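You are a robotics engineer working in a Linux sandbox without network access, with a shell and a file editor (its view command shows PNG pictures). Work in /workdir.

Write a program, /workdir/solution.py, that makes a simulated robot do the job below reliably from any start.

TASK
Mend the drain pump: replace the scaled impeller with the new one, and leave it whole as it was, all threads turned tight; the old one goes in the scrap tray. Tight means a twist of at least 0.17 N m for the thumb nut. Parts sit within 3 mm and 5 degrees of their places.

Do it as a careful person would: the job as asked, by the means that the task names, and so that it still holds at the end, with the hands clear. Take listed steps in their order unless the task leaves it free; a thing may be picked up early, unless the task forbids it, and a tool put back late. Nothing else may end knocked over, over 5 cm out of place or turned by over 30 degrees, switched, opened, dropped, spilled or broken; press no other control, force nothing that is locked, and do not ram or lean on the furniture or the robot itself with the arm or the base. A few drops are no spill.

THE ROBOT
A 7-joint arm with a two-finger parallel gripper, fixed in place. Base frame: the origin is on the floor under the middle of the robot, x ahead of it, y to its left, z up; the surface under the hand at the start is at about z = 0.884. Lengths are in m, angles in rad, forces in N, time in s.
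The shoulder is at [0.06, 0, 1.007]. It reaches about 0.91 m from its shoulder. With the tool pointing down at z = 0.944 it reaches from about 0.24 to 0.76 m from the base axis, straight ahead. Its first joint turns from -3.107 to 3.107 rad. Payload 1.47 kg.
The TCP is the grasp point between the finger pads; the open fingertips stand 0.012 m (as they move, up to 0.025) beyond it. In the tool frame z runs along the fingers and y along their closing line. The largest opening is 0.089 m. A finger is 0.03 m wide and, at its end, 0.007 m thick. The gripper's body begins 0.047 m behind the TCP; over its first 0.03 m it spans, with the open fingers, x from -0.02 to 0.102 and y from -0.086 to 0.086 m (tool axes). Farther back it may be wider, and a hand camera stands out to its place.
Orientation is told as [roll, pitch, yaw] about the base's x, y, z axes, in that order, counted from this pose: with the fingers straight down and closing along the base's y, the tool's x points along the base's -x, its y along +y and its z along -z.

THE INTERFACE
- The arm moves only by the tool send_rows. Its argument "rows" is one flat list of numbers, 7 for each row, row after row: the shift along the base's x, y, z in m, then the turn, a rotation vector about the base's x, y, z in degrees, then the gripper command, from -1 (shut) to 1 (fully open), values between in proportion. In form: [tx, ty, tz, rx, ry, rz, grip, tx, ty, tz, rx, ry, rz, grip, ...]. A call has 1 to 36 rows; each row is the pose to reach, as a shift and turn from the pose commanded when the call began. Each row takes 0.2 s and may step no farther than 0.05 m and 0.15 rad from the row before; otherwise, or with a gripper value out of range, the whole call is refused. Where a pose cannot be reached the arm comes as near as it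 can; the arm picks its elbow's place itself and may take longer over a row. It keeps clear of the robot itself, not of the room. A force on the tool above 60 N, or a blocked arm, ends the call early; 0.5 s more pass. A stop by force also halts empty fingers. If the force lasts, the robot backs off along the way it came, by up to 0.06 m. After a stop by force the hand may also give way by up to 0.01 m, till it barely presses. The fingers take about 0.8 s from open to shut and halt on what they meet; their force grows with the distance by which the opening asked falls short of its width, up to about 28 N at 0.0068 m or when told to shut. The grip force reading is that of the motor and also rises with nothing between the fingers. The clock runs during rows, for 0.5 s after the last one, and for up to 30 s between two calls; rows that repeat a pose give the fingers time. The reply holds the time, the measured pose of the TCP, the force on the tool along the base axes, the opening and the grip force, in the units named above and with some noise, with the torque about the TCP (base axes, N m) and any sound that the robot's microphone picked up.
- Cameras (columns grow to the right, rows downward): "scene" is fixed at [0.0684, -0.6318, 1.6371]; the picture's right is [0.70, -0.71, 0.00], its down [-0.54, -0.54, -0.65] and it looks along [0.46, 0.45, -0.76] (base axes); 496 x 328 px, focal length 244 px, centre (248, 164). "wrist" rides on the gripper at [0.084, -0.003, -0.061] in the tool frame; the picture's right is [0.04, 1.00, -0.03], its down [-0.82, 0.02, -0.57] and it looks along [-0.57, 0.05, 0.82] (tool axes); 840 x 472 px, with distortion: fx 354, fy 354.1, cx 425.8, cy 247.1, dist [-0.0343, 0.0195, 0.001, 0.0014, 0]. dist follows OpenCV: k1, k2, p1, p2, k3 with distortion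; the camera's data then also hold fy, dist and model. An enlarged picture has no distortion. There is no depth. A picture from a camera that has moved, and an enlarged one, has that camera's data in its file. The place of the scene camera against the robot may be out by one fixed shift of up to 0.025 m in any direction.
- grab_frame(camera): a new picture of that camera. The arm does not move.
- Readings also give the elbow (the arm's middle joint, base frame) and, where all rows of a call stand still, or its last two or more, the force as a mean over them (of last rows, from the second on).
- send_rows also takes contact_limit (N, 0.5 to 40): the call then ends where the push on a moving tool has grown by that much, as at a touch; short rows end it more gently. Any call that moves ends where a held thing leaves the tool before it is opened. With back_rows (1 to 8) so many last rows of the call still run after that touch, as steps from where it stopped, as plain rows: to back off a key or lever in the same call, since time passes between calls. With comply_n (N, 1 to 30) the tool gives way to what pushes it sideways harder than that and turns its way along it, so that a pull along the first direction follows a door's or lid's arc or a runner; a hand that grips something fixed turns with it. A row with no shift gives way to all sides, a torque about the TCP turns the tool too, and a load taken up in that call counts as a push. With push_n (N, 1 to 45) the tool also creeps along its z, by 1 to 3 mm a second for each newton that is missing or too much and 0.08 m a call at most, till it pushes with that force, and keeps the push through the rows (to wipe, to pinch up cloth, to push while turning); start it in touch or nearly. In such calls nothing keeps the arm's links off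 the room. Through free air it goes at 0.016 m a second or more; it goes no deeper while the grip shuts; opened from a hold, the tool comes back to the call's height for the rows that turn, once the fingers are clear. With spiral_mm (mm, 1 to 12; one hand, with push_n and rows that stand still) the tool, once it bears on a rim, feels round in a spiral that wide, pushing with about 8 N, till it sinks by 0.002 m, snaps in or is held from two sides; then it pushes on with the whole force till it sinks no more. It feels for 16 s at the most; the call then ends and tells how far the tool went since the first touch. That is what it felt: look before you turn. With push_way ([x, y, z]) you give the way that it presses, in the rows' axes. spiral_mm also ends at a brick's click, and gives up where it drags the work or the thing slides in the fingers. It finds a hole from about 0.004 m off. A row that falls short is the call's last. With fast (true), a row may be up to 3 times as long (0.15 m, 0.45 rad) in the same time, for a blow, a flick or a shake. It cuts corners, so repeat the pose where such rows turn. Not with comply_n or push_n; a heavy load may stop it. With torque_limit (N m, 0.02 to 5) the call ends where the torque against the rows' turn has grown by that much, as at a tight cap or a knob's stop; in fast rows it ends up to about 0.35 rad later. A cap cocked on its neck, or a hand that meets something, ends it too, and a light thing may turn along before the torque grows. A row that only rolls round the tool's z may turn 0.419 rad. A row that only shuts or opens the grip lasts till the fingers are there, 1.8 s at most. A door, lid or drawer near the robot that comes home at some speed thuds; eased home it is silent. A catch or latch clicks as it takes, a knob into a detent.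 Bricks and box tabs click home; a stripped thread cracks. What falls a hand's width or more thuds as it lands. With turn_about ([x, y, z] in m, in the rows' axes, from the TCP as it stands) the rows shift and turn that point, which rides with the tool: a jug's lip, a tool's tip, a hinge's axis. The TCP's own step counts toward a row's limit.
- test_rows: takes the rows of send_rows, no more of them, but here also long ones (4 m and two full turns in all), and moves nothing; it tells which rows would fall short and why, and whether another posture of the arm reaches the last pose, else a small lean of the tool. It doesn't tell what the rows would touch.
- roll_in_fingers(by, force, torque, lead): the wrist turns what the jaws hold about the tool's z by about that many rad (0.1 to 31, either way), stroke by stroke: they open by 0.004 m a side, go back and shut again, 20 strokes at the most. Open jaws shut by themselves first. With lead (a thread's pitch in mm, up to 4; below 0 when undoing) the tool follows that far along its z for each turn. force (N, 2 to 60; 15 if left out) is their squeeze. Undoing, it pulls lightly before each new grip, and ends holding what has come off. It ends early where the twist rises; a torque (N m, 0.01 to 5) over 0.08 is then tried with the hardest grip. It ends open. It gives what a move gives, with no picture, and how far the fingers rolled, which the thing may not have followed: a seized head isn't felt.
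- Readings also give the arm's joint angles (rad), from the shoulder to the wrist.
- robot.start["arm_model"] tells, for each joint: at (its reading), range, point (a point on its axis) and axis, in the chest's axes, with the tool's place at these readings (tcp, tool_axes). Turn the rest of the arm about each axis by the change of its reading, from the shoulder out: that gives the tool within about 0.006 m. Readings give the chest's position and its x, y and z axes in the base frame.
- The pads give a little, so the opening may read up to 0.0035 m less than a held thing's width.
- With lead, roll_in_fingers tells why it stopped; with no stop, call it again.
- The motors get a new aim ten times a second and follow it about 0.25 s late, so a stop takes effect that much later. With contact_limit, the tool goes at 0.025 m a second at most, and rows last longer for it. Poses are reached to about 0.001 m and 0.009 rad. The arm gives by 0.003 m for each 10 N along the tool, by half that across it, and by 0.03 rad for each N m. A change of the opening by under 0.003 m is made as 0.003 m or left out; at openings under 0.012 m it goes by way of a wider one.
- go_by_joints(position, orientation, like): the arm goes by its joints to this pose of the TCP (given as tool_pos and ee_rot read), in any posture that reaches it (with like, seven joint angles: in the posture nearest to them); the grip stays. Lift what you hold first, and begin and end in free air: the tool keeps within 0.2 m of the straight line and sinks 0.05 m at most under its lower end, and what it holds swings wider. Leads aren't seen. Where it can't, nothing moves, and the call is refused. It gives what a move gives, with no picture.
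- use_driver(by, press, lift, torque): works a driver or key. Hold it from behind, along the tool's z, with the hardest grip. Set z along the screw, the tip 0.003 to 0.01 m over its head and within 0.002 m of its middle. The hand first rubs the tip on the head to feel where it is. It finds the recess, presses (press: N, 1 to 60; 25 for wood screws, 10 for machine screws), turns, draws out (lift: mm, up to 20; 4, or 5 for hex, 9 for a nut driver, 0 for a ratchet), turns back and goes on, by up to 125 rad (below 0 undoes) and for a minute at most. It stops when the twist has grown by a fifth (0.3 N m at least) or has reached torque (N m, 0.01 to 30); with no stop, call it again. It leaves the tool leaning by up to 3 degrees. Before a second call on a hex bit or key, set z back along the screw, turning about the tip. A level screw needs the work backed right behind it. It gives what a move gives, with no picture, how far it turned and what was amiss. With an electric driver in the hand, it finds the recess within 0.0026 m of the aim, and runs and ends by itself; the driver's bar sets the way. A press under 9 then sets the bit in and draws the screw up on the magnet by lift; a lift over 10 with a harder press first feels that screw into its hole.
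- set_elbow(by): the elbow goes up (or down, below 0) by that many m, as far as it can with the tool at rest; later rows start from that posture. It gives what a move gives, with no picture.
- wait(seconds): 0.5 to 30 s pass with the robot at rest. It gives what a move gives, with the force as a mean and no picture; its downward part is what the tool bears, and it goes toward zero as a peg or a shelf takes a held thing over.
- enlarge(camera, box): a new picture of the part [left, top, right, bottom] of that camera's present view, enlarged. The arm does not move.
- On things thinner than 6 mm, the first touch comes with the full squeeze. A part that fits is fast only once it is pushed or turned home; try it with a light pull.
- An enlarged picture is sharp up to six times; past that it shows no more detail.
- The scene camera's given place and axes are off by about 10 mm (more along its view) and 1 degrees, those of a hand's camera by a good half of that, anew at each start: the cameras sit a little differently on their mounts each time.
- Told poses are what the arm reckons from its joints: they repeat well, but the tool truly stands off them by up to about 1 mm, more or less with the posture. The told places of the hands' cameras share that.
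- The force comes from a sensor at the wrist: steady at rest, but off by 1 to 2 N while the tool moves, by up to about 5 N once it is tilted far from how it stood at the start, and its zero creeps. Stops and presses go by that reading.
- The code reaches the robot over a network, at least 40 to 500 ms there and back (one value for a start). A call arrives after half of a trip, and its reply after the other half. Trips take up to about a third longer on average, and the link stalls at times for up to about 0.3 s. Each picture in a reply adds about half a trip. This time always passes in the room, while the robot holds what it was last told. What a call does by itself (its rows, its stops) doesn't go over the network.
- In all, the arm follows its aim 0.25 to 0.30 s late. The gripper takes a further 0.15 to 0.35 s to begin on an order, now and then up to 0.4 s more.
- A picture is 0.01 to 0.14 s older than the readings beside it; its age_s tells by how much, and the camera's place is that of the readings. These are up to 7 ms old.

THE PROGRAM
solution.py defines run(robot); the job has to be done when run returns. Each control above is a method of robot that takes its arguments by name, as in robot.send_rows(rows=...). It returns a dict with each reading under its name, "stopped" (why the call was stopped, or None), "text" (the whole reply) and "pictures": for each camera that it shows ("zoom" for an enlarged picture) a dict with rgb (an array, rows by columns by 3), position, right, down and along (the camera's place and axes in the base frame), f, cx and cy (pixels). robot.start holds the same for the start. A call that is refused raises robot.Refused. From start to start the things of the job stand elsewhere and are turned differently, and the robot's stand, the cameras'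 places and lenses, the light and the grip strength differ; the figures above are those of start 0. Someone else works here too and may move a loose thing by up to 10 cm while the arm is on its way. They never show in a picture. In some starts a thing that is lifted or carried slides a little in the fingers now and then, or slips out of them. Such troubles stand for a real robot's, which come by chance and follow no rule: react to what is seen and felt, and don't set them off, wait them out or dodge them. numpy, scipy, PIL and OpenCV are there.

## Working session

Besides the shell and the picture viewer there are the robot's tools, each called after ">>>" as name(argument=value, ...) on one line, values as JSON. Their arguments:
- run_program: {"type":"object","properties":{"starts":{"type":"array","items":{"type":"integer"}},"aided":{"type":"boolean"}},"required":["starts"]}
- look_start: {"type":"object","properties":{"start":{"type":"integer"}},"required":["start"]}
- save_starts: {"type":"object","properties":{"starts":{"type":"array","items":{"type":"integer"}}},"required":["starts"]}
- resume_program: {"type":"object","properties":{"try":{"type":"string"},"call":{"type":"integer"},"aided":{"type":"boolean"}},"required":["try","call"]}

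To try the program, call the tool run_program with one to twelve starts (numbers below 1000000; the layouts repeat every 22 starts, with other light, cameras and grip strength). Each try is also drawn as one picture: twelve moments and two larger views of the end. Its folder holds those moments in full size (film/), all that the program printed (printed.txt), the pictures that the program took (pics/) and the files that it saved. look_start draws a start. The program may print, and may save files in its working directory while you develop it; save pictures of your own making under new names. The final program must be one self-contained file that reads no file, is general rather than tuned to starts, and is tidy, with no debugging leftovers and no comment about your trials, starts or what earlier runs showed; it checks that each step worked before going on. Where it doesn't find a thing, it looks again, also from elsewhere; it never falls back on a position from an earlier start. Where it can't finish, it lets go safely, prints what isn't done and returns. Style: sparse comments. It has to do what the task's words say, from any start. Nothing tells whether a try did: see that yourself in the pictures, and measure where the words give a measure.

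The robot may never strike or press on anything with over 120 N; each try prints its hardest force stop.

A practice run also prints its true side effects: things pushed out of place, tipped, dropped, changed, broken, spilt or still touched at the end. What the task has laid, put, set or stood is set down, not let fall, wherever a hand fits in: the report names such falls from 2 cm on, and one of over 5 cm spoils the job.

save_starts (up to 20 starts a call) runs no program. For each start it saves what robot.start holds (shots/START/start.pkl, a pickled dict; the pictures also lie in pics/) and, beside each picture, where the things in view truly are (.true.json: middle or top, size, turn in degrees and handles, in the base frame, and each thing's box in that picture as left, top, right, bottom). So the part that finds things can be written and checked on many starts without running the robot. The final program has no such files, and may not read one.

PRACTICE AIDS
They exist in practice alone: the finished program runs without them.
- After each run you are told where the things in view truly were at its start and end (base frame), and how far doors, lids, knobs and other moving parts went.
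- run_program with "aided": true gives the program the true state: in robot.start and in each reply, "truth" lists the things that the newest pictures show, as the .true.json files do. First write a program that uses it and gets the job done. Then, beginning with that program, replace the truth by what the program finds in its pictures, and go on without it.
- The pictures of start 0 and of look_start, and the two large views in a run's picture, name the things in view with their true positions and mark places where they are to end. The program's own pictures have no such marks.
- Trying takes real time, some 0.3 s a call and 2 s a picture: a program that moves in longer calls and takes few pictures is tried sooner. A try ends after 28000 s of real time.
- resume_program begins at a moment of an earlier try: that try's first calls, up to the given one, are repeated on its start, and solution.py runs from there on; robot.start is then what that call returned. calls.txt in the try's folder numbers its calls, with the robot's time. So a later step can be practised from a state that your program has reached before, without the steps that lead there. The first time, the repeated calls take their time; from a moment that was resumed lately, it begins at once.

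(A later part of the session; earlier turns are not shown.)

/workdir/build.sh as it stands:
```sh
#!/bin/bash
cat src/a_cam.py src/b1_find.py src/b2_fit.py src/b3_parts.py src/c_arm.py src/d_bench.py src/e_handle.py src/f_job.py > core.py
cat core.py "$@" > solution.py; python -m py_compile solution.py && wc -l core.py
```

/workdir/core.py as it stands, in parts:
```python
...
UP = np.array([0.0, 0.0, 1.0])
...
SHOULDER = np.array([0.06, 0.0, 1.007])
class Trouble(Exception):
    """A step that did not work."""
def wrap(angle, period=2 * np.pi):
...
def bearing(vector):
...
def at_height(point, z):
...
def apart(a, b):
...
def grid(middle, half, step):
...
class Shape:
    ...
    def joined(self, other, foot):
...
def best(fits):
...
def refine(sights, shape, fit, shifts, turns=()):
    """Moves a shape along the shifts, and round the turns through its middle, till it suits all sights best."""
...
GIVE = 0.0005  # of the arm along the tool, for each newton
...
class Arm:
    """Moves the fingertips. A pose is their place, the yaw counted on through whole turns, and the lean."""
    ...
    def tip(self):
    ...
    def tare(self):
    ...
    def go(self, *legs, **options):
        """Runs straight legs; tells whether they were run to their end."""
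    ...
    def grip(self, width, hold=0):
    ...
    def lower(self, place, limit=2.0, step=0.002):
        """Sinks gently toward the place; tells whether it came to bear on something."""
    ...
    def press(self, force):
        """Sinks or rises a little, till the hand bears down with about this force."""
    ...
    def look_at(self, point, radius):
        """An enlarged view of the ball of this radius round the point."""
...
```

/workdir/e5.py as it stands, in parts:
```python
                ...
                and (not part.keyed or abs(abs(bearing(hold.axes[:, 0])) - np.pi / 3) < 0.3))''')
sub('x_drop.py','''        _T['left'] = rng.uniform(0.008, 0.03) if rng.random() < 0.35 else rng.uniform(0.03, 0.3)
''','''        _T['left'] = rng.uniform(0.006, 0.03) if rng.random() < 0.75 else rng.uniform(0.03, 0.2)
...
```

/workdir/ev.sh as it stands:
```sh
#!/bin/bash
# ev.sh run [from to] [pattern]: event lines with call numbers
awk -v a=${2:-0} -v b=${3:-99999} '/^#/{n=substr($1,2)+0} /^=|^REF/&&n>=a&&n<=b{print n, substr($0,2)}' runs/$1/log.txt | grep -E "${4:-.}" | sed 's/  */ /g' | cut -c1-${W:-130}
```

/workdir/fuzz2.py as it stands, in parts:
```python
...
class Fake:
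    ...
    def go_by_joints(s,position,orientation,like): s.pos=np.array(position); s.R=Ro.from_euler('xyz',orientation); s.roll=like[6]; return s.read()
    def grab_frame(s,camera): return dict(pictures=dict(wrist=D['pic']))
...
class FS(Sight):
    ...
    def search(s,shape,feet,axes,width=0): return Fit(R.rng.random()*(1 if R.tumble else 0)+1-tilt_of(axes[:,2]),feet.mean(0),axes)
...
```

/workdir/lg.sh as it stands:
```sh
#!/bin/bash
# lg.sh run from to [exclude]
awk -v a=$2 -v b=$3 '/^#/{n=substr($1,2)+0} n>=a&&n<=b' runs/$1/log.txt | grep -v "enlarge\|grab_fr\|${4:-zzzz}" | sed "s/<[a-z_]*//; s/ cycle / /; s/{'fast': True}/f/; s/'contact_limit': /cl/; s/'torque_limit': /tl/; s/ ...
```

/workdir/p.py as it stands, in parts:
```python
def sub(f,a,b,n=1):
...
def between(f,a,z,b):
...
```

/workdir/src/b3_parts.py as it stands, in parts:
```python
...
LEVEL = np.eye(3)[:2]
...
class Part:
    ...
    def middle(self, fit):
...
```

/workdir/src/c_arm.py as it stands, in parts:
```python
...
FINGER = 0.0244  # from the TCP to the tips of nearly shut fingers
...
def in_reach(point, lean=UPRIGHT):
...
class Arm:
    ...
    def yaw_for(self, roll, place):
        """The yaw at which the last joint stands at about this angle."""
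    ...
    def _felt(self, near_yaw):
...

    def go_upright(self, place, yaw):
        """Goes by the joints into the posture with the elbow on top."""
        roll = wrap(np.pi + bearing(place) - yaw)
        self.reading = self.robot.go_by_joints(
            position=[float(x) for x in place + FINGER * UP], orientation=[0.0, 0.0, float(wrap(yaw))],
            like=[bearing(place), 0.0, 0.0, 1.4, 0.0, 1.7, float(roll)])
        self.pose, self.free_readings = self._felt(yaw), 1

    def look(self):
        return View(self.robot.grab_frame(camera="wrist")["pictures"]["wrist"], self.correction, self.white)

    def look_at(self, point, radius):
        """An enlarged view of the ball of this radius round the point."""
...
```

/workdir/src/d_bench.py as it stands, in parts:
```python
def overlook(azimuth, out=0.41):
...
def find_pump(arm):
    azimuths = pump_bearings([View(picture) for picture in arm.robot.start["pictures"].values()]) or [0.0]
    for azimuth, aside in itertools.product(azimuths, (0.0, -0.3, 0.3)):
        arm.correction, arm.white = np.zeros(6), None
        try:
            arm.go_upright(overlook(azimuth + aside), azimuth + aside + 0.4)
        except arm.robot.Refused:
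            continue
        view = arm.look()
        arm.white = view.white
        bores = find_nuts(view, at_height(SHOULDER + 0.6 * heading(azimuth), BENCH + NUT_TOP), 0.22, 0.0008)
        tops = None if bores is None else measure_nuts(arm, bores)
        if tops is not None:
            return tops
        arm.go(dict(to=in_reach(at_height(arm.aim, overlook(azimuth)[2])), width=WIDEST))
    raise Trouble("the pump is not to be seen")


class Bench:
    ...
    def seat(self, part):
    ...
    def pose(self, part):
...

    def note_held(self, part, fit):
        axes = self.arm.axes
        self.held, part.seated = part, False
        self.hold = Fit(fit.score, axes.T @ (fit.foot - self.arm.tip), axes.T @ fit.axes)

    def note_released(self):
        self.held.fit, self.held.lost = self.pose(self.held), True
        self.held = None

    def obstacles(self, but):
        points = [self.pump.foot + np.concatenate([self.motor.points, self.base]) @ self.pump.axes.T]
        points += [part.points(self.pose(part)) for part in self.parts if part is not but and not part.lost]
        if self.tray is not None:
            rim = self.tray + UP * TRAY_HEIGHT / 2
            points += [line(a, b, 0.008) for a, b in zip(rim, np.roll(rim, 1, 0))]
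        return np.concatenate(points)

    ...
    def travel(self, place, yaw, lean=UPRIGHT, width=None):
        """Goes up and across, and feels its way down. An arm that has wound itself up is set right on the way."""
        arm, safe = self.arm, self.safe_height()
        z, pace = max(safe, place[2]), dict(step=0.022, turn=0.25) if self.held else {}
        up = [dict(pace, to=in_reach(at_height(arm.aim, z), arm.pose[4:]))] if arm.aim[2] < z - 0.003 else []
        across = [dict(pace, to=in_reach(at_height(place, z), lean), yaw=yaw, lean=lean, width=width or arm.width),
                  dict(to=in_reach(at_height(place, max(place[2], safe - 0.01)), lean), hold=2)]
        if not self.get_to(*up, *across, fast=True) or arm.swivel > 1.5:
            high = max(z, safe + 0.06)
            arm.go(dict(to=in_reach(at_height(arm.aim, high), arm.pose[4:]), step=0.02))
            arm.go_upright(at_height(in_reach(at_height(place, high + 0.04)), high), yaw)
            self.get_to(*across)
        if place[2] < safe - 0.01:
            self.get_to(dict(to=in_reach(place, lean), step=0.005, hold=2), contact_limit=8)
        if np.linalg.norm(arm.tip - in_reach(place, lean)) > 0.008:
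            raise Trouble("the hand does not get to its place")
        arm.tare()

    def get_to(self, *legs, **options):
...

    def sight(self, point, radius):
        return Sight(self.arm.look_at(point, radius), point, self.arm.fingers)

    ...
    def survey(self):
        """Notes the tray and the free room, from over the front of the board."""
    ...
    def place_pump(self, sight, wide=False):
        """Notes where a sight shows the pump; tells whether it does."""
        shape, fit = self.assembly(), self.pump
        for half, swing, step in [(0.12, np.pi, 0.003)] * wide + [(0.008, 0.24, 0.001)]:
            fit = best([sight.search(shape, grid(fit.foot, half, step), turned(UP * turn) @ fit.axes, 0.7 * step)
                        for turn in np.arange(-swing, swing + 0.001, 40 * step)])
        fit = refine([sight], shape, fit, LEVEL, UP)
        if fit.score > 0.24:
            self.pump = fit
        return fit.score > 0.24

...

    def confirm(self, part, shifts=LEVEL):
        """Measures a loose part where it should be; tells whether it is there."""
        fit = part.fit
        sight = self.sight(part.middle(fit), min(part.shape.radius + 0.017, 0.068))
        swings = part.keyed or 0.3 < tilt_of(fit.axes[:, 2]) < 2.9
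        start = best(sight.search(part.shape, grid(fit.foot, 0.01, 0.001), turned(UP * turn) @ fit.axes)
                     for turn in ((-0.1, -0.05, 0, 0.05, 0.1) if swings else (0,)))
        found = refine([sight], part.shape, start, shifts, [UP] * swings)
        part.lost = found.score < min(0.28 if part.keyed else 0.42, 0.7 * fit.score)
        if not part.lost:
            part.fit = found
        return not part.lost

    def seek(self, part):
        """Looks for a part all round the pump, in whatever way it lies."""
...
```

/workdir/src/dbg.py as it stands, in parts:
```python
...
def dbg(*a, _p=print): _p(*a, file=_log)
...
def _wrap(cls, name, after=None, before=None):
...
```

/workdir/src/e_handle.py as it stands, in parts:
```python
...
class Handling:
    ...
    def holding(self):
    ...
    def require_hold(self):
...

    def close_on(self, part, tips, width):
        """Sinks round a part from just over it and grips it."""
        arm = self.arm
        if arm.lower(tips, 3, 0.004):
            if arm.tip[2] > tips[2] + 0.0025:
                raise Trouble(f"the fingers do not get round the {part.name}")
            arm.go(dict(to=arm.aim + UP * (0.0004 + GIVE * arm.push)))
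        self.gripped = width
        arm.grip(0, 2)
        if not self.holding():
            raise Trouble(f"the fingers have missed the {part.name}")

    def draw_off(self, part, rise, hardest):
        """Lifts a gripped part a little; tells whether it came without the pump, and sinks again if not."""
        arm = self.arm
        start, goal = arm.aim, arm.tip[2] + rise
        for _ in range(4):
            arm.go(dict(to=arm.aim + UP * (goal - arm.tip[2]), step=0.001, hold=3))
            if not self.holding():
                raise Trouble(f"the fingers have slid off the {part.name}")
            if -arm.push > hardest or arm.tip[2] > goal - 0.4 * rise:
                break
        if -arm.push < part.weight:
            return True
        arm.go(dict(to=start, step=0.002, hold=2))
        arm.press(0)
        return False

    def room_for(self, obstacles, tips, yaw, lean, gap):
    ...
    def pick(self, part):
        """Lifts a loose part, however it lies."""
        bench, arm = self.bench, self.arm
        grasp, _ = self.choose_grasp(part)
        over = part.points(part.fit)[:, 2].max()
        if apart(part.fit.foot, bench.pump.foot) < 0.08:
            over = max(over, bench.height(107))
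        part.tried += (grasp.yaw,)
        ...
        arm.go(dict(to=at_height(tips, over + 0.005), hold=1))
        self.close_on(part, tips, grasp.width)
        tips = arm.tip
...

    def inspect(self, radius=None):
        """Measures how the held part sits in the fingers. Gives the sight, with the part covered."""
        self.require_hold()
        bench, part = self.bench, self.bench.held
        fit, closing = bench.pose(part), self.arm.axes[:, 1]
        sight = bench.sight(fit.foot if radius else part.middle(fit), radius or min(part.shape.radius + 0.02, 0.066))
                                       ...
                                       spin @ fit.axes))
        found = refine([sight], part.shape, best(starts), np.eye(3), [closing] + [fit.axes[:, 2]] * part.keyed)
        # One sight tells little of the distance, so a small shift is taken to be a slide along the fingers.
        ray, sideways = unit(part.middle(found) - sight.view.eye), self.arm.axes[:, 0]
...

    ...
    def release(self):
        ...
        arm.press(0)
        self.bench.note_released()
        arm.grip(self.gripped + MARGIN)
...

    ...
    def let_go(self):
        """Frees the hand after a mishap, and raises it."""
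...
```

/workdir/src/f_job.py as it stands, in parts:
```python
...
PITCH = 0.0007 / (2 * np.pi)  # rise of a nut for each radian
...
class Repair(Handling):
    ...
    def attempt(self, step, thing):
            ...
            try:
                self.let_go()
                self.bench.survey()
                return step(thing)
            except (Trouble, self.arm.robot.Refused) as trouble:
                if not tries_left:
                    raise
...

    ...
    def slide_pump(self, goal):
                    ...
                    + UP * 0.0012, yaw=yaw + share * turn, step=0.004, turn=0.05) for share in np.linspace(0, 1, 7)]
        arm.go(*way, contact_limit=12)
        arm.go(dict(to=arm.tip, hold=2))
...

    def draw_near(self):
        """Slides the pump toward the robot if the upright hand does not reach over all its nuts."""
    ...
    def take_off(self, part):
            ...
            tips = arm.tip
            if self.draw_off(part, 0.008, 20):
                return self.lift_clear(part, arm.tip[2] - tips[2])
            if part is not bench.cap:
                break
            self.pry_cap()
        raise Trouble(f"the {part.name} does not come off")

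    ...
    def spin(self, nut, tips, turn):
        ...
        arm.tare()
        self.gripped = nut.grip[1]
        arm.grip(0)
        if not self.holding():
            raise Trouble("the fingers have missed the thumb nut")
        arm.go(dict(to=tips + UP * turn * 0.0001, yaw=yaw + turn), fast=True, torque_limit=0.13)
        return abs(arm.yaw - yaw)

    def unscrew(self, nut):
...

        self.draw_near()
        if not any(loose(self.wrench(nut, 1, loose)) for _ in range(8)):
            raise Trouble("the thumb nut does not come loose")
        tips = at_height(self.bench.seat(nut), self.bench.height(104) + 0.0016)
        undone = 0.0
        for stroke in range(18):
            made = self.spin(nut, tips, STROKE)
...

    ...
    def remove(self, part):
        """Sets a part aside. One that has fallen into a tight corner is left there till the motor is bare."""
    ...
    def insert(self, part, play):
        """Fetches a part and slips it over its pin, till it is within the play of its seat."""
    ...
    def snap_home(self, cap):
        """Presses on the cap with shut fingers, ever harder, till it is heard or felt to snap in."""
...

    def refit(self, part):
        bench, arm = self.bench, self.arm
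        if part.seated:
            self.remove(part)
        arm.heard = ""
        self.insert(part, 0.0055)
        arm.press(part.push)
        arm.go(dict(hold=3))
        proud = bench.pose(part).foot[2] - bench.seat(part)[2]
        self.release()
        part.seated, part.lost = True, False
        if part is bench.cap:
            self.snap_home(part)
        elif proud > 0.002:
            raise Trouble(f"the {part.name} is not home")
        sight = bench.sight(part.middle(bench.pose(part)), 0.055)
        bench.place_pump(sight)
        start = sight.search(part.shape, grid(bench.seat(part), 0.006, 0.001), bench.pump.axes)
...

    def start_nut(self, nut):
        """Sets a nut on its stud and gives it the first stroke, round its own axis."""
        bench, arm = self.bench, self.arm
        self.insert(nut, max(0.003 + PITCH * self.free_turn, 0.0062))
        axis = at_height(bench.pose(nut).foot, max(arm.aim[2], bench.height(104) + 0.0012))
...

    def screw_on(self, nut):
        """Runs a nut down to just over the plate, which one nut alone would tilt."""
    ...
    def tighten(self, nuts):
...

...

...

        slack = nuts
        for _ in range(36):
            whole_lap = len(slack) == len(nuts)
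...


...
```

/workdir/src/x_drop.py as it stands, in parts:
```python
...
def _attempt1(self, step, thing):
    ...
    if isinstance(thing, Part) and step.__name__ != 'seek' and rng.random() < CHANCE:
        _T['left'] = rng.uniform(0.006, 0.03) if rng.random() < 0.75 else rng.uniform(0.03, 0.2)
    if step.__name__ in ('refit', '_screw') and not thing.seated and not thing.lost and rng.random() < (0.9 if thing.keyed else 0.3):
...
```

```bash
cd /workdir && n=$(./ev.sh 018_start123 0 2000 "EFUSED" | head -1 | cut -d' ' -f1); W=120 ./ev.sh 018_start123 $((n-25)) $((n+140)) "TROUBLE|CROSS|STEP|GRASP|HOLD|EFUSED|CONFIRM" | head -42; awk -v a=$((n-1)) -v b=$((n+4)) '/^#/{n=substr($1,2)+0} n>=a&&n<=b' runs/018_start123/log.txt | cut -c1-250
```

```text
373 HOLD clamp pla 0.56 [-0.5 -0.4 8.1] y59.9 t179.8
383 STEP screw_on thumb nut
386 GRASP [0. 0. 0.021] roll -2.50 [0. 0.] w 24.1 gap 34.1 cost -0.05 room 24.3
389 CONFIRM thumb nut True 0.65 [248.9 -356.7 875.9] y-60.7 t0.0 floor -8.7
395 HOLD thumb nut 0.61 [-0.1 -0.2 21.0] y141.6 t179.8
397 EFUSED go_by_joints it found no way there; nothing moved
399 EFUSED go_by_joints it found no way there; nothing moved
401 EFUSED go_by_joints it found no way there; nothing moved
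403 EFUSED go_by_joints it found no way there; nothing moved
411 CONFIRM thumb nut True 0.66 [317.1 -290.1 876.0] y84.3 t0.0 floor -8.7
415 GRASP [0. 0. 0.021] roll -2.50 [0. 0.] w 24.1 gap 34.1 cost -0.05 room 24.3
418 CONFIRM thumb nut True 0.64 [317.2 -289.1 876.0] y84.3 t0.0 floor -8.7
424 HOLD thumb nut 0.55 [-0.7 -0.1 20.3] y10.7 t179.4
425 TROUBLE the hand was stopped on its way (stopped in row 4: the held thing left the tool; the commanded pose is now t
433 CROSS thumb nut 0.59 [318.6 -328.0 883.2] y-120.0 t76.5 at [-173 -14 1] no truth
433 GRASP [-0.01 -0.0245 -0.0008] roll 1.05 [ 0.1667 -0.0679] w 24.1 gap 34.1 cost 0.05 room 16.5
436 CONFIRM thumb nut True 0.66 [319.0 -327.7 883.2] y-120.1 t76.5 floor -1.4
439 TROUBLE the fingers do not get round the thumb nut
447 CROSS thumb nut 0.59 [318.9 -328.1 883.1] y-120.0 t76.5 at [-172 -14 1] no truth
447 GRASP [-0.01 -0.0245 -0.0008] roll 1.05 [ 0.1667 -0.0679] w 24.1 gap 34.1 cost 0.55 room 16.5
450 CONFIRM thumb nut True 0.66 [318.7 -327.5 883.1] y-120.0 t76.5 floor -1.6
453 TROUBLE the fingers do not get round the thumb nut
461 CROSS thumb nut 0.60 [318.7 -328.1 883.5] y-120.1 t76.7 at [-172 -14 1] no truth
461 GRASP [-0.005 -0.0122 0.0001] roll 2.62 [0. 0.] w 27.1 gap 37.1 cost 0.55 room 15.0
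464 CONFIRM thumb nut True 0.56 [318.6 -328.3 883.5] y-120.0 t76.7 floor -1.2
470 HOLD thumb nut 0.76 [0.3 13.0 1.0] y-86.4 t103.3
478 CONFIRM thumb nut True 0.64 [488.9 -309.3 892.5] y51.1 t76.7 floor 7.9
478 GRASP [ 0.015 0.0219 -0.0009] roll -1.59 [-0.1485 0.1018] w 24.1 gap 34.1 cost 0.04 room 19.6
481 CONFIRM thumb nut True 0.65 [488.8 -309.0 892.5] y51.8 t76.7 floor 7.9
487 HOLD thumb nut 0.73 [-24.0 0.5 14.8] y1.1 t134.6
496 CONFIRM thumb nut True 0.72 [497.2 -287.8 881.6] y-95.1 t0.0 floor -3.1
496 GRASP [0. 0. 0.021] roll 2.50 [0. 0.] w 24.1 gap 34.1 cost -0.05 room 29.4
499 CONFIRM thumb nut True 0.52 [499.0 -289.3 881.6] y-95.1 t0.0 floor -3.1
505 HOLD thumb nut 0.61 [0.6 -0.1 19.4] y-81.5 t179.5
508 HOLD thumb nut 0.57 [0.7 -0.2 19.0] y-81.5 t179.3
535 STEP screw_on thumb nut
#396 t857 get_to<travel  {'fast': True} p 482.5 -466.2 1015.7 r 0.003 -0.004 -1.37 M -0.6 -0.5 -0.9 Tz 0.00 o 24.8 g28 q -1.9 -2.26
#397 t859 travel<insert   p 470.5 -452.7 1085.6 r 0.003 -0.002 -1.37 F -0.8 -0.6 -1.0 Tz 0.01 o 24.8 g27 q -1.9 -2.33
REFUSED go_by_joints it found no way there; nothing moved
#398 t862 get_to<travel  {'fast': True} p 496.6 -297.9 1016.0 r 0.000 -0.003 -1.24 M -0.5 -0.5 -0.7 Tz 0.01 o 24.8 g28 q -1.6 -2.07
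#399 t864 travel<set_down   p 497.0 -297.1 1086.2 r 0.000 -0.003 -1.24 F -0.6 -0.4 -0.7 Tz 0.01 o 24.8 g28 q -1.6 -2.11
REFUSED go_by_joints it found no way there; nothing moved
#400 t867 get_to<travel  {'fast': True} p 544.4 -319.4 1015.9 r -0.002 -0.002 -1.23 M -0.9 -0.6 -0.9 Tz 0.01 o 24.8 g28 q -1.8 -2.08
#401 t868 travel<set_down   p 544.4 -319.6 1085.9 r -0.002 -0.002 -1.23 F -0.9 -0.6 -0.8 Tz 0.00 o 24.8 g28 q -1.8 -2.14
REFUSED go_by_joints it found no way there; nothing moved
```

```bash
cd /workdir && ./lg.sh 018_start123 437 439 | cut -c1-100; for r in 121 122; do W=120 ./ev.sh 018_start$r 0 2000 "TROUBLE|CROSS|GRASP|HOLD|STEP" | grep -B2 -A5 TROUBLE | grep -v STEP; echo; done; python t_x2.py 018_start123:428:437
```

```text
#437 t944 pick p 307.6 -356.6 905.9 y1.19 F -0.8 -0.7 0.0 Tz -0.01 o 33.5 g0
#438 t946 lower {cl3.0} p 307.7 -356.4 886.4 y1.18 F -1.4 -0.1 0.7 Tz -0.02 o 33.5 g0 STOP8
#439 t947 lower p 307.8 -356.4 886.3 y1.19 M -1.4 0.4 2.2 Tz 0.00 o 33.5 g0
=TROUBLE the fingers do not get round the thumb nut
320 HOLD shaft cap 0.52 [-0.5 -0.5 3.6] y-148.1 t179.0
323 HOLD shaft cap 0.42 [-2.8 -1.1 5.1] y-148.1 t179.1
323 TROUBLE the shaft cap has shifted in the fingers
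334 GRASP [0. 0. 0.0025] roll 2.50 [0. 0.] w 12.6 gap 22.6 cost -0.05 room 22.2
343 HOLD shaft cap 0.53 [0.2 -0.1 2.2] y-17.1 t178.7
346 HOLD shaft cap 0.58 [0.2 -0.3 2.2] y-17.1 t178.6
351 HOLD shaft cap 0.50 [0.2 -0.4 2.1] y-17.1 t178.8
--
484 GRASP [0. 0. 0.0204] roll -2.50 [0. 0.] w 23.4 gap 33.4 cost -0.05 room 23.2
493 HOLD thumb nut 0.56 [0.2 -0.2 19.8] y125.1 t179.2
494 TROUBLE the hand was stopped on its way (stopped in row 4: the held thing left the tool; the commanded pose is now t
503 CROSS thumb nut 0.67 [533.1 -219.8 880.5] y0.0 t0.0 at [-130 -34 12] no truth
503 GRASP [0. 0. 0.0204] roll 2.25 [-0. -0.] w 23.4 gap 33.4 cost -0.04 room 29.4
512 HOLD thumb nut 0.58 [-0.1 -0.2 20.3] y-154.1 t179.0
515 HOLD thumb nut 0.55 [-0.0 0.1 20.5] y-154.1 t179.2

388 GRASP [0. 0. 0.0438] roll 1.06 [0. 0.] w 26.1 gap 36.1 cost -0.02 room 35.8
397 HOLD pump hous 0.66 [-0.3 -0.0 44.0] y-59.8 t179.8
398 TROUBLE the hand was stopped on its way (stopped in row 13: the held thing left the tool; the commanded pose is now 
407 CROSS pump hous 0.55 [459.5 -307.8 890.2] y-61.3 t0.0 at [-108 22 29] no truth
407 GRASP [0. 0. 0.0438] roll 1.46 [0. 0.] w 26.1 gap 36.1 cost -0.03 room 17.6
416 HOLD pump hous 0.67 [-0.5 0.0 43.9] y-59.6 t179.6
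419 HOLD pump hous 0.65 [-0.5 -0.1 43.7] y-59.6 t179.5
```

View /workdir/view/a.png

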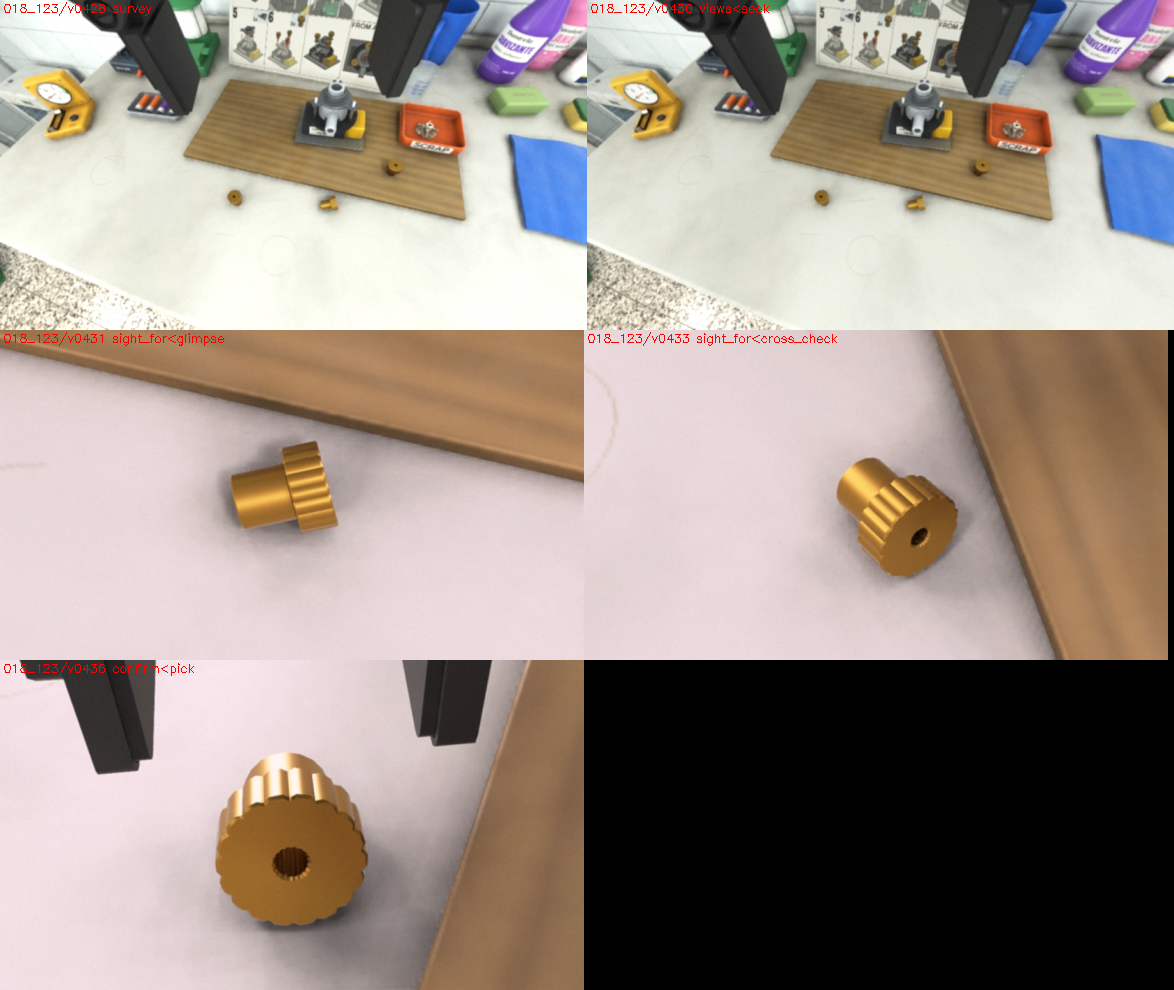

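```bash
cd /workdir && sed -n '212,218p' runs/018_start109/calls.txt | cut -c1-80; cat > src/x_stuck.py <<'E'

def run(robot):
    class R:
        start = dict(robot.start, pictures=robot.grab_frame(camera="wrist")["pictures"])
        def __getattr__(s, n): return getattr(robot, n)
    arm = Arm(R())
    def say(t): print(t, (arm.tip * 1e3).round(1), arm.force, round(arm.opening, 4), arm.heard)
    say('start'); top = arm.aim; arm.tare()
    for turn in (0, -2.094):
        arm.lower(top - UP * 0.042, 4); say('down'); arm.press(0); low = arm.aim
        arm.grip(0.045); arm.go(dict(to=low + UP * 0.025), dict(yaw=arm.yaw + turn, hold=2)); arm.tare()
        arm.lower(low, 3); arm.grip(0, 2); say('grip')
        arm.go(dict(to=top, step=0.003, hold=2)); say('up'); arm.look_at(arm.tip - UP * 0.01, 0.066); arm.tare()
E
./build.sh src/x_stuck.py
```

```text
212 453.1 s send_rows
213 454.7 s send_rows
214 457.8 s send_rows
215 460.2 s send_rows
216 460.4 s enlarge
217 464.5 s send_rows
218 468.6 s send_rows
1713 core.py
```

>>> resume_program(try="018_start109", call=215)

```text
start 109: the program ran to its end; ended at 498 s after 15 calls; force stops 0; side effects: pump clamp is still touched; picture: runs/019_start109/film.png
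truly, at the start (base frame, m): new impeller middle [0.573, -0.27, 0.889], turned 132.0 degrees; pump housing middle [0.488, -0.414, 0.953], turned -121.0 degrees; clamp plate middle [0.51, -0.427, 0.966], turned -121.0 degrees; thumb nut middle [0.534, -0.442, 0.974], turned -121.0 degrees; thumb nut middle [0.504, -0.388, 0.975], turned -163.0 degrees; thumb nut middle [0.472, -0.441, 0.974], turned -121.0 degrees
truly, at the end (base frame, m): new impeller middle [0.573, -0.27, 0.889], turned 132.0 degrees; pump housing middle [0.489, -0.414, 0.995], turned -120.0 degrees; clamp plate middle [0.51, -0.427, 1.008], turned -120.0 degrees; thumb nut middle [0.41, -0.245, 0.885], turned 130.0 degrees; thumb nut middle [0.448, -0.182, 0.885], turned 104.0 degrees; thumb nut middle [0.352, -0.206, 0.885], turned 137.0 degrees; scaled impeller middle [0.503, -0.423, 0.937], turned -120.0 degrees; pump scrap top [0.479, -0.614, 0.884], turned 52.0 degrees; pump motor middle [0.503, -0.423, 0.926], turned -120.0 degrees; pump parts board middle [0.527, -0.417, 0.876], turned -121.0 degrees; scrap tray middle [0.479, -0.614, 0.892], turned 52.0 degrees; dosing cup middle [0.582, -0.671, 0.904], turned -121.0 degrees; pump leaflet middle [0.806, -0.471, 1.004], turned -122.0 degrees; measuring jug middle [0.617, -0.763, 0.937], turned -3.0 degrees
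truly, parts that move: lantern switch turns from 0 (shut) to 60 (open) degrees: -0 at the start, -0 to -0 on the way, -0 at the end; battery drawer slides from 0 (shut) to 400 (open) mm: 0 at the start, 0 to 0 on the way, 0 at the end; lantern battery lid turns from 0 (shut) to 85 (open) degrees: -0 at the start, -0 to -0 on the way, -0 at the end
start [ 503.8 -423.1 1003.8] [-0.01 -0.44 -1.42] 0.0348 
down [ 503.6 -423.2  961.1] [-0.2 -0.2 -0.1] 0.0884 
grip [ 503.8 -422.6  961.9] [ 0.1  -0.45 -0.11] 0.0348 
up [ 503.7 -423.  1003.7] [-0.33 -0.2  -1.38] 0.0348 
down [ 504.  -423.5  961.9] [-0.2 -0.3 -0.8] 0.0348 
grip [ 503.4 -423.8  961.5] [-0.13 -0.46 -0.23] 0.0348 
up [ 503.7 -423.3 1003.7] [-0.08 -0.42 -1.36] 0.0348
```

```bash
cd /workdir && grep -n -A2 'Part("housing' src_015/b3_parts.py; cat > e6.py <<'E'
from p import *
sub('d_bench.py','''    def note_held(self, part, fit):
        axes = self.arm.axes
        self.held, part.seated = part, False
''','''    def note_held(self, part, fit):
        axes = self.arm.axes
        self.held, part.seated, part.wound = part, False, 0.0
''')
between('d_bench.py','    def note_released(self):','    def obstacles(','''    def note_lost(self, part):
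        part.fit, part.seated, part.lost = self.pose(part), False, True
        self.held = None

    def note_clinging(self):
        """Counts the plate as a piece of the housing, which is then held by the end of its inlet."""
        housing, plate = self.housing, self.plate
        housing.shape = housing.shape.joined(plate.shape, plate.seat - housing.seat)
        housing.grip[0] = 52.6 * self.mm
        self.parts.remove(plate)

''')
sub('d_bench.py','''    def confirm(self''','''    def has_risen(self, part, rise):
        sight = self.sight(part.middle(self.pose(part)), 0.062)
        stayed, risen = (sight.search(part.shape, grid(self.seat(part) + UP * up, 0.002, 0.0005), self.pump.axes)
                         for up in (0, rise))
        return risen.score > stayed.score

    def confirm(self''')
sub('e_handle.py','self.bench.note_released()','self.bench.note_lost(self.bench.held)')
sub('e_handle.py','            bench.note_released()','            bench.note_lost(bench.held)')
sub('f_job.py','bench.note_released()','bench.note_lost(nut)')
between('e_handle.py','    def close_on(','    def draw_off(','''    def pinch(self, part, width, hold=2):
        self.gripped = width
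        self.arm.grip(0, hold)
        if not self.holding():
            self.bench.note_lost(part)
            raise Trouble(f"the fingers have missed the {part.name}")

    def close_on(self, part, tips, width, short=0.0025):
        """Sinks round a part from just over it and grips it."""
        arm = self.arm
        if arm.lower(tips, 3, 0.004):
            if arm.tip[2] > tips[2] + short:
                self.bench.note_lost(part)
                raise Trouble(f"the fingers do not get round the {part.name}")
            arm.go(dict(to=arm.aim + UP * (0.0004 + GIVE * arm.push)))
        self.pinch(part, width)

''')
sub('e_handle.py','self.close_on(part, tips, grasp.width)','self.close_on(part, tips, grasp.width, 0.0045)')
sub('f_job.py','''        self.gripped = nut.grip[1]
        arm.grip(0)
        if not self.holding():
            raise Trouble("the fingers have missed the thumb nut")
''','''        self.pinch(nut, nut.grip[1], 0)
''')
sub('f_job.py','''            if self.draw_off(part, 0.008, 20):
                return''','''            if self.draw_off(part, 0.008, 20):
                if part is bench.plate and bench.has_risen(bench.housing, arm.tip[2] - tips[2]):
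                    arm.lower(tips)
                    bench.note_clinging()
                    raise Trouble("the clamp plate clings to the housing")
                return''')
sub('f_job.py','''                self.let_go()
                self.bench.survey()
''','''                self.let_go()
                if isinstance(thing, Part) and thing not in self.bench.parts:
                    return None
                self.bench.survey()
''')
sub('f_job.py','''            self.require_hold()
            if bench.pose(part).foot[2] - seat[2] < play:
''','''            if part.push and bench.pose(part).foot[2] - seat[2] < 0.006:
                arm.press(part.push)
                arm.go(dict(hold=3))
            self.require_hold()
            if bench.pose(part).foot[2] - seat[2] < play:
''')
between('f_job.py','    def refit(','    def start_nut(','''    def refit(self, part):
        bench, arm = self.bench, self.arm
        arm.heard = ""
        self.insert(part, 0.0036 if part is bench.cap else 0.0024)
        self.release()
        if part is bench.cap:
            self.snap_home(part)
        part.seated, part.lost = True, False
        sight = bench.sight(part.middle(bench.pose(part)), 0.055)
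        bench.place_pump(sight)
        start = sight.search(part.shape, grid(bench.seat(part), 0.006, 0.001), bench.pump.axes)
        fit = refine([sight], part.shape, start, LEVEL)
        if fit.score < 0.24 or apart(fit.foot, bench.seat(part)) > 0.0016:
            bench.note_lost(part)
            raise Trouble(f"the {part.name} does not sit right")

''')
sub('f_job.py','max(0.003 + PITCH * self.free_turn, 0.0062)','max(0.0022 + PITCH * self.free_turn, 0.0062)')
sub('f_job.py','''        self.draw_near()
        if not nut.seated:
            self.start_nut(nut)
''','''        self.draw_near()
        if nut.lost:
            self.bench.seek(nut)
        if not nut.seated:
            self.start_nut(nut)
''')
sub('f_job.py','''        slack = nuts
        for _ in range(36):''','''        for nut in nuts:
            if not nut.seated:
                self.screw_on(nut)
        slack = nuts
        for _ in range(36):''')
E
python e6.py; cat > src/x_elbow.py <<'E'

def run(robot):
    def say(t, r): print(t, r['t'], r['tool_pos'], r['ee_rot'], r['joint angles'], r['elbow'], r['stopped'], r['text'].split('\n')[-1][:150])
    say('start', robot.start)
    for k in range(2):
        try: say('elbow', robot.set_elbow(by=0.3))
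        except robot.Refused as e: print('refused', e)
E
./build.sh src/x_elbow.py; for r in 51 107 113 121 122 123; do echo $r $(./ev.sh 018_start$r 0 2000 "WOUND" | cut -d' ' -f3) / $(./ev.sh 018_start$r 0 2000 "WRENCH . -1" | wc -l) / $(./ev.sh 018_start$r 0 2000 "WRENCH . -1" | tail -3 | cut -d' ' -f5- | tr '\n' '|'); done; ./ev.sh 018_start113 0 2000 "PUMP|STEP" | sed -n '/put_back/,$p' | head
```

```text
68:        Part("housing with its clamp plate", housing, dark_grey, tilts=(0,), weight=4.8, push=8, keyed=True,
69-             **sized(seat=UP * 45.1, entry=20, grip=(52.5, 26.2), side_grip=(55, 26.2))),
70-        Part("shaft cap", cap, red, tilts=(0, 90, 180), push=18,
1736 core.py
51 30.4 30.4 30.4 / 23 / 29 32|18 38|34|
107 30.4 30.4 30.4 / 37 / 20 16 12 16 14 11 3 2 -9 29 37|-13 34|28 26 28 28 23 19 10 15 7 -2 -4 9 41|
113 30.4 30.4 30.4 / 21 / 17 31 25 21 24 18 14 12 8 8 -1 -9 4 33|13 12 8 6 -7 2 32 33|17 17 16 15 12 9 2 -5 -7 21 34|
121 35.6 35.6 35.6 / 24 / 34|12 31 37|14 6 30 34|
122 40.8 40.8 40.8 / 24 / -1 38|23 21 18 16 14 10 8 23 29 32|21 21 17 13 12 7 4 39|
123 30.4 30.4 30.4 / 30 / 4 23 23 27 27 28 33 33|29 27 28 28 32|8 2 -7 28 30 28 32|
946 STEP put_back 
951 PUMP True 0.48 [-7.1 -5.3 0.0] y3.7 t0.0
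960 PUMP True 0.47 [-6.6 -3.6 0.0] y2.5 t0.0
962 PUMP True 0.48 [-6.5 -3.8 0.0] y2.5 t0.0
971 PUMP True 0.49 [-6.7 -3.6 0.0] y2.3 t0.0
973 PUMP True 0.48 [-6.6 -3.3 0.0] y2.3 t0.0
982 PUMP True 0.48 [-6.6 -3.2 0.0] y2.0 t0.0
```

>>> resume_program(try="018_start123", call=396)

```text
start 123: the program ran to its end; ended at 860 s after 2 calls; force stops 0; side effects: pump nut0 is still touched; picture: runs/020_start123/film.png
truly, at the start (base frame, m): new impeller middle [0.451, -0.28, 0.894], turned 90.0 degrees; pump housing middle [0.439, -0.429, 0.961], turned -131.0 degrees; clamp plate middle [0.459, -0.446, 0.974], turned -131.0 degrees; thumb nut middle [0.482, -0.466, 0.983], turned 97.0 degrees; thumb nut middle [0.461, -0.404, 0.984], turned -5.0 degrees; thumb nut middle [0.418, -0.454, 0.983], turned -131.0 degrees; pump scrap top [0.342, -0.602, 0.888], turned -136.0 degrees
truly, at the end (base frame, m): pump housing middle [0.441, -0.429, 0.961], turned -131.0 degrees; clamp plate middle [0.461, -0.447, 0.974], turned -131.0 degrees; shaft cap middle [0.454, -0.442, 0.962], turned 173.0 degrees; thumb nut middle [0.484, -0.467, 1.008], turned 45.0 degrees; thumb nut middle [0.308, -0.473, 0.898], turned 64.0 degrees; thumb nut middle [0.402, -0.203, 0.889], turned -153.0 degrees; scaled impeller middle [0.344, -0.596, 0.898], turned 123.0 degrees; pump scrap top [0.342, -0.602, 0.888], turned -136.0 degrees; pump motor middle [0.454, -0.442, 0.932], turned -131.0 degrees; pump parts board middle [0.457, -0.417, 0.88], turned -135.0 degrees; pump leaflet middle [0.702, -0.549, 1.008], turned -140.0 degrees; scrap tray middle [0.342, -0.602, 0.896], turned -136.0 degrees; dosing cup middle [0.448, -0.677, 0.908], turned -135.0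 degrees; measuring jug middle [0.521, -0.796, 0.94], turned -66.0 degrees; rechargeable battery middle [0.704, -0.164, 0.886], turned -132.0 degrees; laundry soap middle [0.302, -0.819, 0.893], turned -121.0 degrees
truly, parts that move: lantern switch turns from 0 (shut) to 60 (open) degrees: -0 at the start, -0 to -0 on the way, -0 at the end; lantern battery lid turns from 0 (shut) to 85 (open) degrees: -0 at the start, -0 to -0 on the way, -0 at the end
start 857.2 [0.4825, -0.4661, 1.04] [0.004, -0.003, -1.372] [1.749, -0.873, -1.915, 0.965, -0.819, 1.719, -2.264] [0.1499, -0.223, 1.1822] None chest axes: [[1.0, 0.0, 0.0], [0.0, 1.0, 0.0], [0.0, 0.0, 1.0]]
elbow 859.1 [0.4844, -0.4655, 1.0398] [0.0, -0.004, -1.372] [2.145, -0.613, -2.852, 1.0, -0.168, 1.546, -2.524] [0.1871, -0.1681, 1.2181] None chest axes: [[1.0, -0.0001, -0.0001], [0.0001, 1.0, 0.0], [0.0001, 0.0, 1.0]]
elbow 860.3 [0.4834, -0.4661, 1.0403] [0.0, -0.003, -1.374] [2.143, -0.613, -2.85, 1.0, -0.169, 1.546, -2.522] [0.1861, -0.1679, 1.2179] None chest axes: [[1.0, 0.0, 0.0], [0.0, 1.0, 0.0], [0.0, 0.0, 1.0]]
```

```bash
cd /workdir && ./lg.sh 018_start113 952 959 | cut -c1-140; ./ev.sh 018_start113 0 950 "PUMP|STEP" | awk '/STEP/{s=$3; next} {if(s!=""){printf "%s %s%s %s %s | ", $1, s, $5,$6,$8; s=""}}'; grep -c slide_pump runs/018*/log.txt | tr '\n' ' '; n=$(grep -m1 "slide_pump" runs/018_start113/log.txt | cut -d' ' -f1 | tr -d '#');  ./lg.sh 018_start113 $n $((n+6)) | cut -c1-140
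```

```text
#952 t1652 get_to f p 306.5 515.2 1005.6 y-2.45 M -0.3 0.6 -0.7 Tz 0.06 o 39.8 g0
#953 t1655 get_to {cl8} p 306.2 515.5 976.9 y-2.45 M -0.4 0.6 -0.6 Tz 0.06 o 39.8 g0
#954 t1657 lower {cl4.0} p 306.8 515.3 944.1 y-2.45 F -0.4 0.7 -0.7 Tz 0.06 o 39.8 g0
#955 t1659 grip p 306.6 515.8 944.3 y-2.45 M -0.9 1.6 -0.5 Tz 0.07 o 26.1 g28
#956 t1661 slide_pump {cl12} p 306.8 518.8 944.3 y-2.48 F -1.0 5.8 -0.6 Tz 0.18 o 26.1 g28 STOP7
#957 t1662 slide_pump p 306.5 518.7 944.2 y-2.49 M -0.5 6.5 -1.9 Tz 0.37 o 26.1 g27
#958 t1664 grip p 306.5 518.7 944.3 y-2.49 M -0.6 0.7 -0.7 Tz 0.05 o 40.2 g0
#959 t1666 get_to f p 350.2 548.1 1015.0 y2.71 M -0.4 0.7 -0.6 Tz 0.07 o 40.2 g0
31 remove[-0.0 -0.2 y0.7 | 86 remove[-9.2 -10.6 y3.7 | 146 remove[-8.7 -10.6 y3.8 | 200 remove[-8.8 -10.6 y3.6 | 218 remove[-8.9 -10.5 y3.4 | 238 remove[-8.9 -10.2 y3.6 | 258 scrap[-8.9 -10.4 y3.7 | 293 refit[-9.0 -10.4 y3.7 | 320 refit[-9.0 -10.4 y3.7 | 373 refit[-8.5 -9.9 y3.5 | 397 refit[-8.4 -9.7 y0.2 | 443 screw_on[-8.5 -8.9 y4.0 | 484 screw_on[-8.5 -8.9 y3.7 | 524 screw_on[-8.4 -8.7 y4.3 | 558 tighten[-8.4 -8.2 y4.0 | runs/018_start107/log.txt:0 runs/018_start109/log.txt:0 runs/018_start113/log.txt:20 runs/018_start120/log.txt:0 runs/018_start121/log.txt:5 runs/018_start122/log.txt:10 runs/018_start123/log.txt:5 runs/018_start51/log.txt:5 #34 t62 lower {cl4.0} p 312.5 522.3 944.7 y-2.50 F -0.3 0.2 0.0 Tz 0.01 o 40.2 g0
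#35 t64 grip p 312.1 522.7 944.9 y-2.50 M -0.4 0.2 0.0 Tz -0.01 o 26.1 g28
#36 t66 slide_pump {cl12} p 303.7 510.0 944.9 y-2.50 F 3.3 8.1 -3.2 Tz 0.20 o 26.5 g28
#37 t68 slide_pump p 303.6 510.0 945.0 y-2.50 M 0.1 0.4 0.2 Tz 0.32 o 26.5 g28
#38 t69 grip p 303.6 510.0 944.9 y-2.51 M -0.3 0.1 0.1 Tz 0.01 o 40.2 g0
#39 t71 get_to f p 347.0 541.8 1013.8 y2.73 M -0.3 -0.0 0.1 Tz 0.02 o 40.2 g0
=PUMP True 0.52 [-9.1 -10.6 0.0] y4.2 t0.0
```

```bash
cd /workdir && for r in 51 107 113 121 122 123; do echo -n "$r: "; ./ev.sh 018_start$r 0 2000 "PUMP|STEP|LINED" | sed -n '/STEP refit new/,/STEP screw_on/p' | awk '/STEP/{printf "\n   %s", $4} /PUMP/{printf " P%s%s %s %s", $4,$5,$6,$8} /LINED/{$1="";$2="";printf " L%s", $0}' | tr -s ' '; echo; done
```

```text
51: 
 new P0.69[1.1 -1.5 y1.0 L [ 0.5 -0. -0.1] P0.64[1.3 -1.5 y0.9
 shaft P0.72[1.2 -1.5 y1.0 L [ 0.3 -0.2 -0.8] P0.65[2.8 -1.8 y0.9
 pump P0.64[2.9 -1.9 y0.7 L [ 0.2 -0.1 -0.4] P0.56[2.8 -1.7 y0.9
 clamp P0.58[2.8 -1.9 y0.7 L [-0. -0.4 -0.5] P0.52[3.1 -1.8 y0.9
 thumb
107: 
 new P0.66[-0.2 -0.2 y-0.1 L [ 0.1 0.8 -0.2] P0.65[-0.1 -0.4 y0.0
 shaft P0.67[-0.1 -0.4 y0.0 L [-0.7 0.3 0. ] P0.66[0.0 -0.6 y-0.0
 pump P0.67[-0.2 -0.5 y0.1 L [-0.1 -0.3 0.4] P0.54[-0.4 -0.9 y0.1
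 clamp P0.59[-0.0 -0.5 y0.0 L [-0.2 -0.2 0.9] P0.53[0.0 -1.0 y0.1
 thumb
113: 
 new P0.65[-9.0 -10.4 y3.7 L [ 0.1 0.3 -0.1] P0.63[-9.1 -10.3 y3.7
 shaft P0.68[-9.0 -10.4 y3.7 L [-0.6 0.2 0.5] P0.64[-8.5 -10.0 y3.7
 pump P0.59[-8.5 -9.9 y3.5 L [ 0.2 0.4 -0.1] P0.55[-8.7 -9.7 y3.9
 clamp P0.47[-8.4 -9.7 y0.2 L [-0.4 -0.4 0.3] P0.50[-8.2 -9.5 y4.5 L [ 0.1 -0.7 -0.2] P0.50[-8.3 -9.9 y3.9 L [ 0.4 -0.2 -0. ] P0.46[-8.7 -9.1 y3.9
 thumb
121: 
 new P0.69[0.5 0.7 y0.6 L [ 0.1 0.7 -0.2] P0.68[0.4 0.7 y0.7
 shaft P0.73[0.3 0.7 y0.7 L [ 0.2 -0.2 -0.2] P0.74[0.2 0.8 y0.6 L [ 0.4 -0. 0.3] P0.70[1.2 0.4 y0.6
 pump P0.67[1.2 0.3 y0.5 L [-0.6 0.4 -0.2] P0.52[1.3 0.8 y-0.2
 clamp P0.55[1.3 0.5 y0.0 L [ 0.2 -0.6 -0.3] P0.53[1.2 0.6 y0.2
 thumb
122: 
 new P0.64[-5.7 3.7 y5.0 L [-0.1 0.6 -0.2] P0.65[-5.5 3.8 y5.0
 shaft P0.71[-5.3 4.1 y5.0 L [ 0.2 -0.1 -0.3] P0.69[-5.3 3.4 y5.0
 pump P0.68[-5.4 3.3 y4.8 L [ 0.1 0.3 -0.5] P0.57[-5.1 3.5 y4.8
 clamp P0.63[-5.2 3.6 y4.7 L [-0.2 -0.3 0.4] P0.48[-5.3 3.6 y4.6
 thumb
123: 
 new P0.66[1.1 -0.3 y-0.2 L [-0. -0.4 -0.3] P0.62[1.3 -0.2 y-0.2
 shaft P0.65[0.9 -0.3 y-0.2 L [-0.1 -0.6 0.1] P0.65[1.1 -0.3 y-0.3
 pump P0.61[1.3 -0.5 y-0.3 L [ 0.3 -0. -0.1] P0.55[1.1 -0.4 y-0.6
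 clamp P0.56[1.0 -0.6 y0.1 L [-0.2 0. -0. ] P0.43[1.3 -0.8 y-0.1
 thumb
```

```bash
cd /workdir && cat > e7.py <<'E'
from p import *
between('d_bench.py','        if not self.get_to(*up, *across','        if place[2] < safe - 0.01:','''        if not self.get_to(*up, *across, fast=True) or abs(arm.reading["joint angles"][0]) > 2.6:
            self.unwind()
            self.get_to(*across, fast=True)
''')
sub('d_bench.py','''    def sight(self''','''    def unwind(self):
        """Draws the hand back to where the shoulder is free to swing round."""
        arm, place = self.arm, overlook(bearing(self.arm.aim - SHOULDER))
        arm.go(dict(to=in_reach(at_height(arm.aim, place[2]), arm.pose[4:]), step=0.022), dict(to=place, step=0.022))
        arm.go_upright(place, arm.yaw_for(0, place))

    def sight(self''')
between('c_arm.py','    def go_upright(','    def look(self','''    def go_upright(self, place, yaw):
        """Goes by the joints into the posture with the elbow on top; tells whether there was a way."""
        posture = [bearing(place), 0.0, 0.0, 1.4, 0.0, 1.7, float(wrap(np.pi + bearing(place) - yaw))]
        try:
            self.reading = self.robot.go_by_joints(position=[float(x) for x in place + FINGER * UP],
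                                                   orientation=[0.0, 0.0, float(wrap(yaw))], like=posture)
        except self.robot.Refused:
            return False
        self.pose, self.free_readings = self._felt(yaw), 0
        return True

''')
between('d_bench.py','        try:\n            arm.go_upright','        view = arm.look()','''        if not arm.go_upright(overlook(azimuth + aside), azimuth + aside + 0.4):
            continue
''')
sub('d_bench.py','''        fit = refine([sight], shape, fit, LEVEL, UP)
        if fit.score > 0.24:''','''        fit = best(refine([sight], shape, start, LEVEL, UP) for start in (fit, self.pump))
        if fit.score > 0.24:''')
sub('e_handle.py','''        found = refine([sight], part.shape, best(starts), np.eye(3), [closing] + [fit.axes[:, 2]] * part.keyed)
''','''        turns = [closing] + [fit.axes[:, 2]] * part.keyed
        found = best(refine([sight], part.shape, start, np.eye(3), turns) for start in (best(starts), fit))
''')
sub('f_job.py','contact_limit=12','contact_limit=18')
open('src/dbg.py','a').write('''_wrap(Bench, 'has_risen', lambda s, o, p, r: dbg('=RISEN', o, round(r * 1e3, 1)))
_wrap(Bench, 'unwind', None, lambda s: dbg('=UNWIND', s.arm.reading['joint angles']))
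''')
sub('x_drop.py','''    if not nut.seated: self''','''    if nut.lost: self.bench.seek(nut)
    if not nut.seated: self''')
sub('x_drop.py','''                return False
''','''                self.reading['stopped'] = 'the held thing left the tool'
                return False
''')
sub('x_drop.py','rng.uniform(0.006, 0.03) if rng.random() < 0.75 else rng.uniform(0.03, 0.2)','rng.uniform(0.008, 0.03) if rng.random() < 0.45 else rng.uniform(0.03, 0.18)')
E
python e7.py && ./build.sh && python fuzz.py 16 | tail -20 && ./build.sh src/dbg.py src/x_drop.py && python fuzz2.py 2 | tail
```

```text
1742 core.py
378 calls The pump is mended.

(0, 'The pump is mended.') 4
(0.01, 'The pump is mended.') 4
(0.03, 'The pump is mended.') 4
(0.06, 'The pump is mended.') 4
[('go press insert refit', 21), ('go spin unscrew take', 7), ('go let_go attempt run', 5), ('go get_to travel insert', 5), ('go draw_off unscrew take', 4)]
1742 core.py
354 calls done

(0, 'done') 1
(0.01, 'done') 1
[]
```

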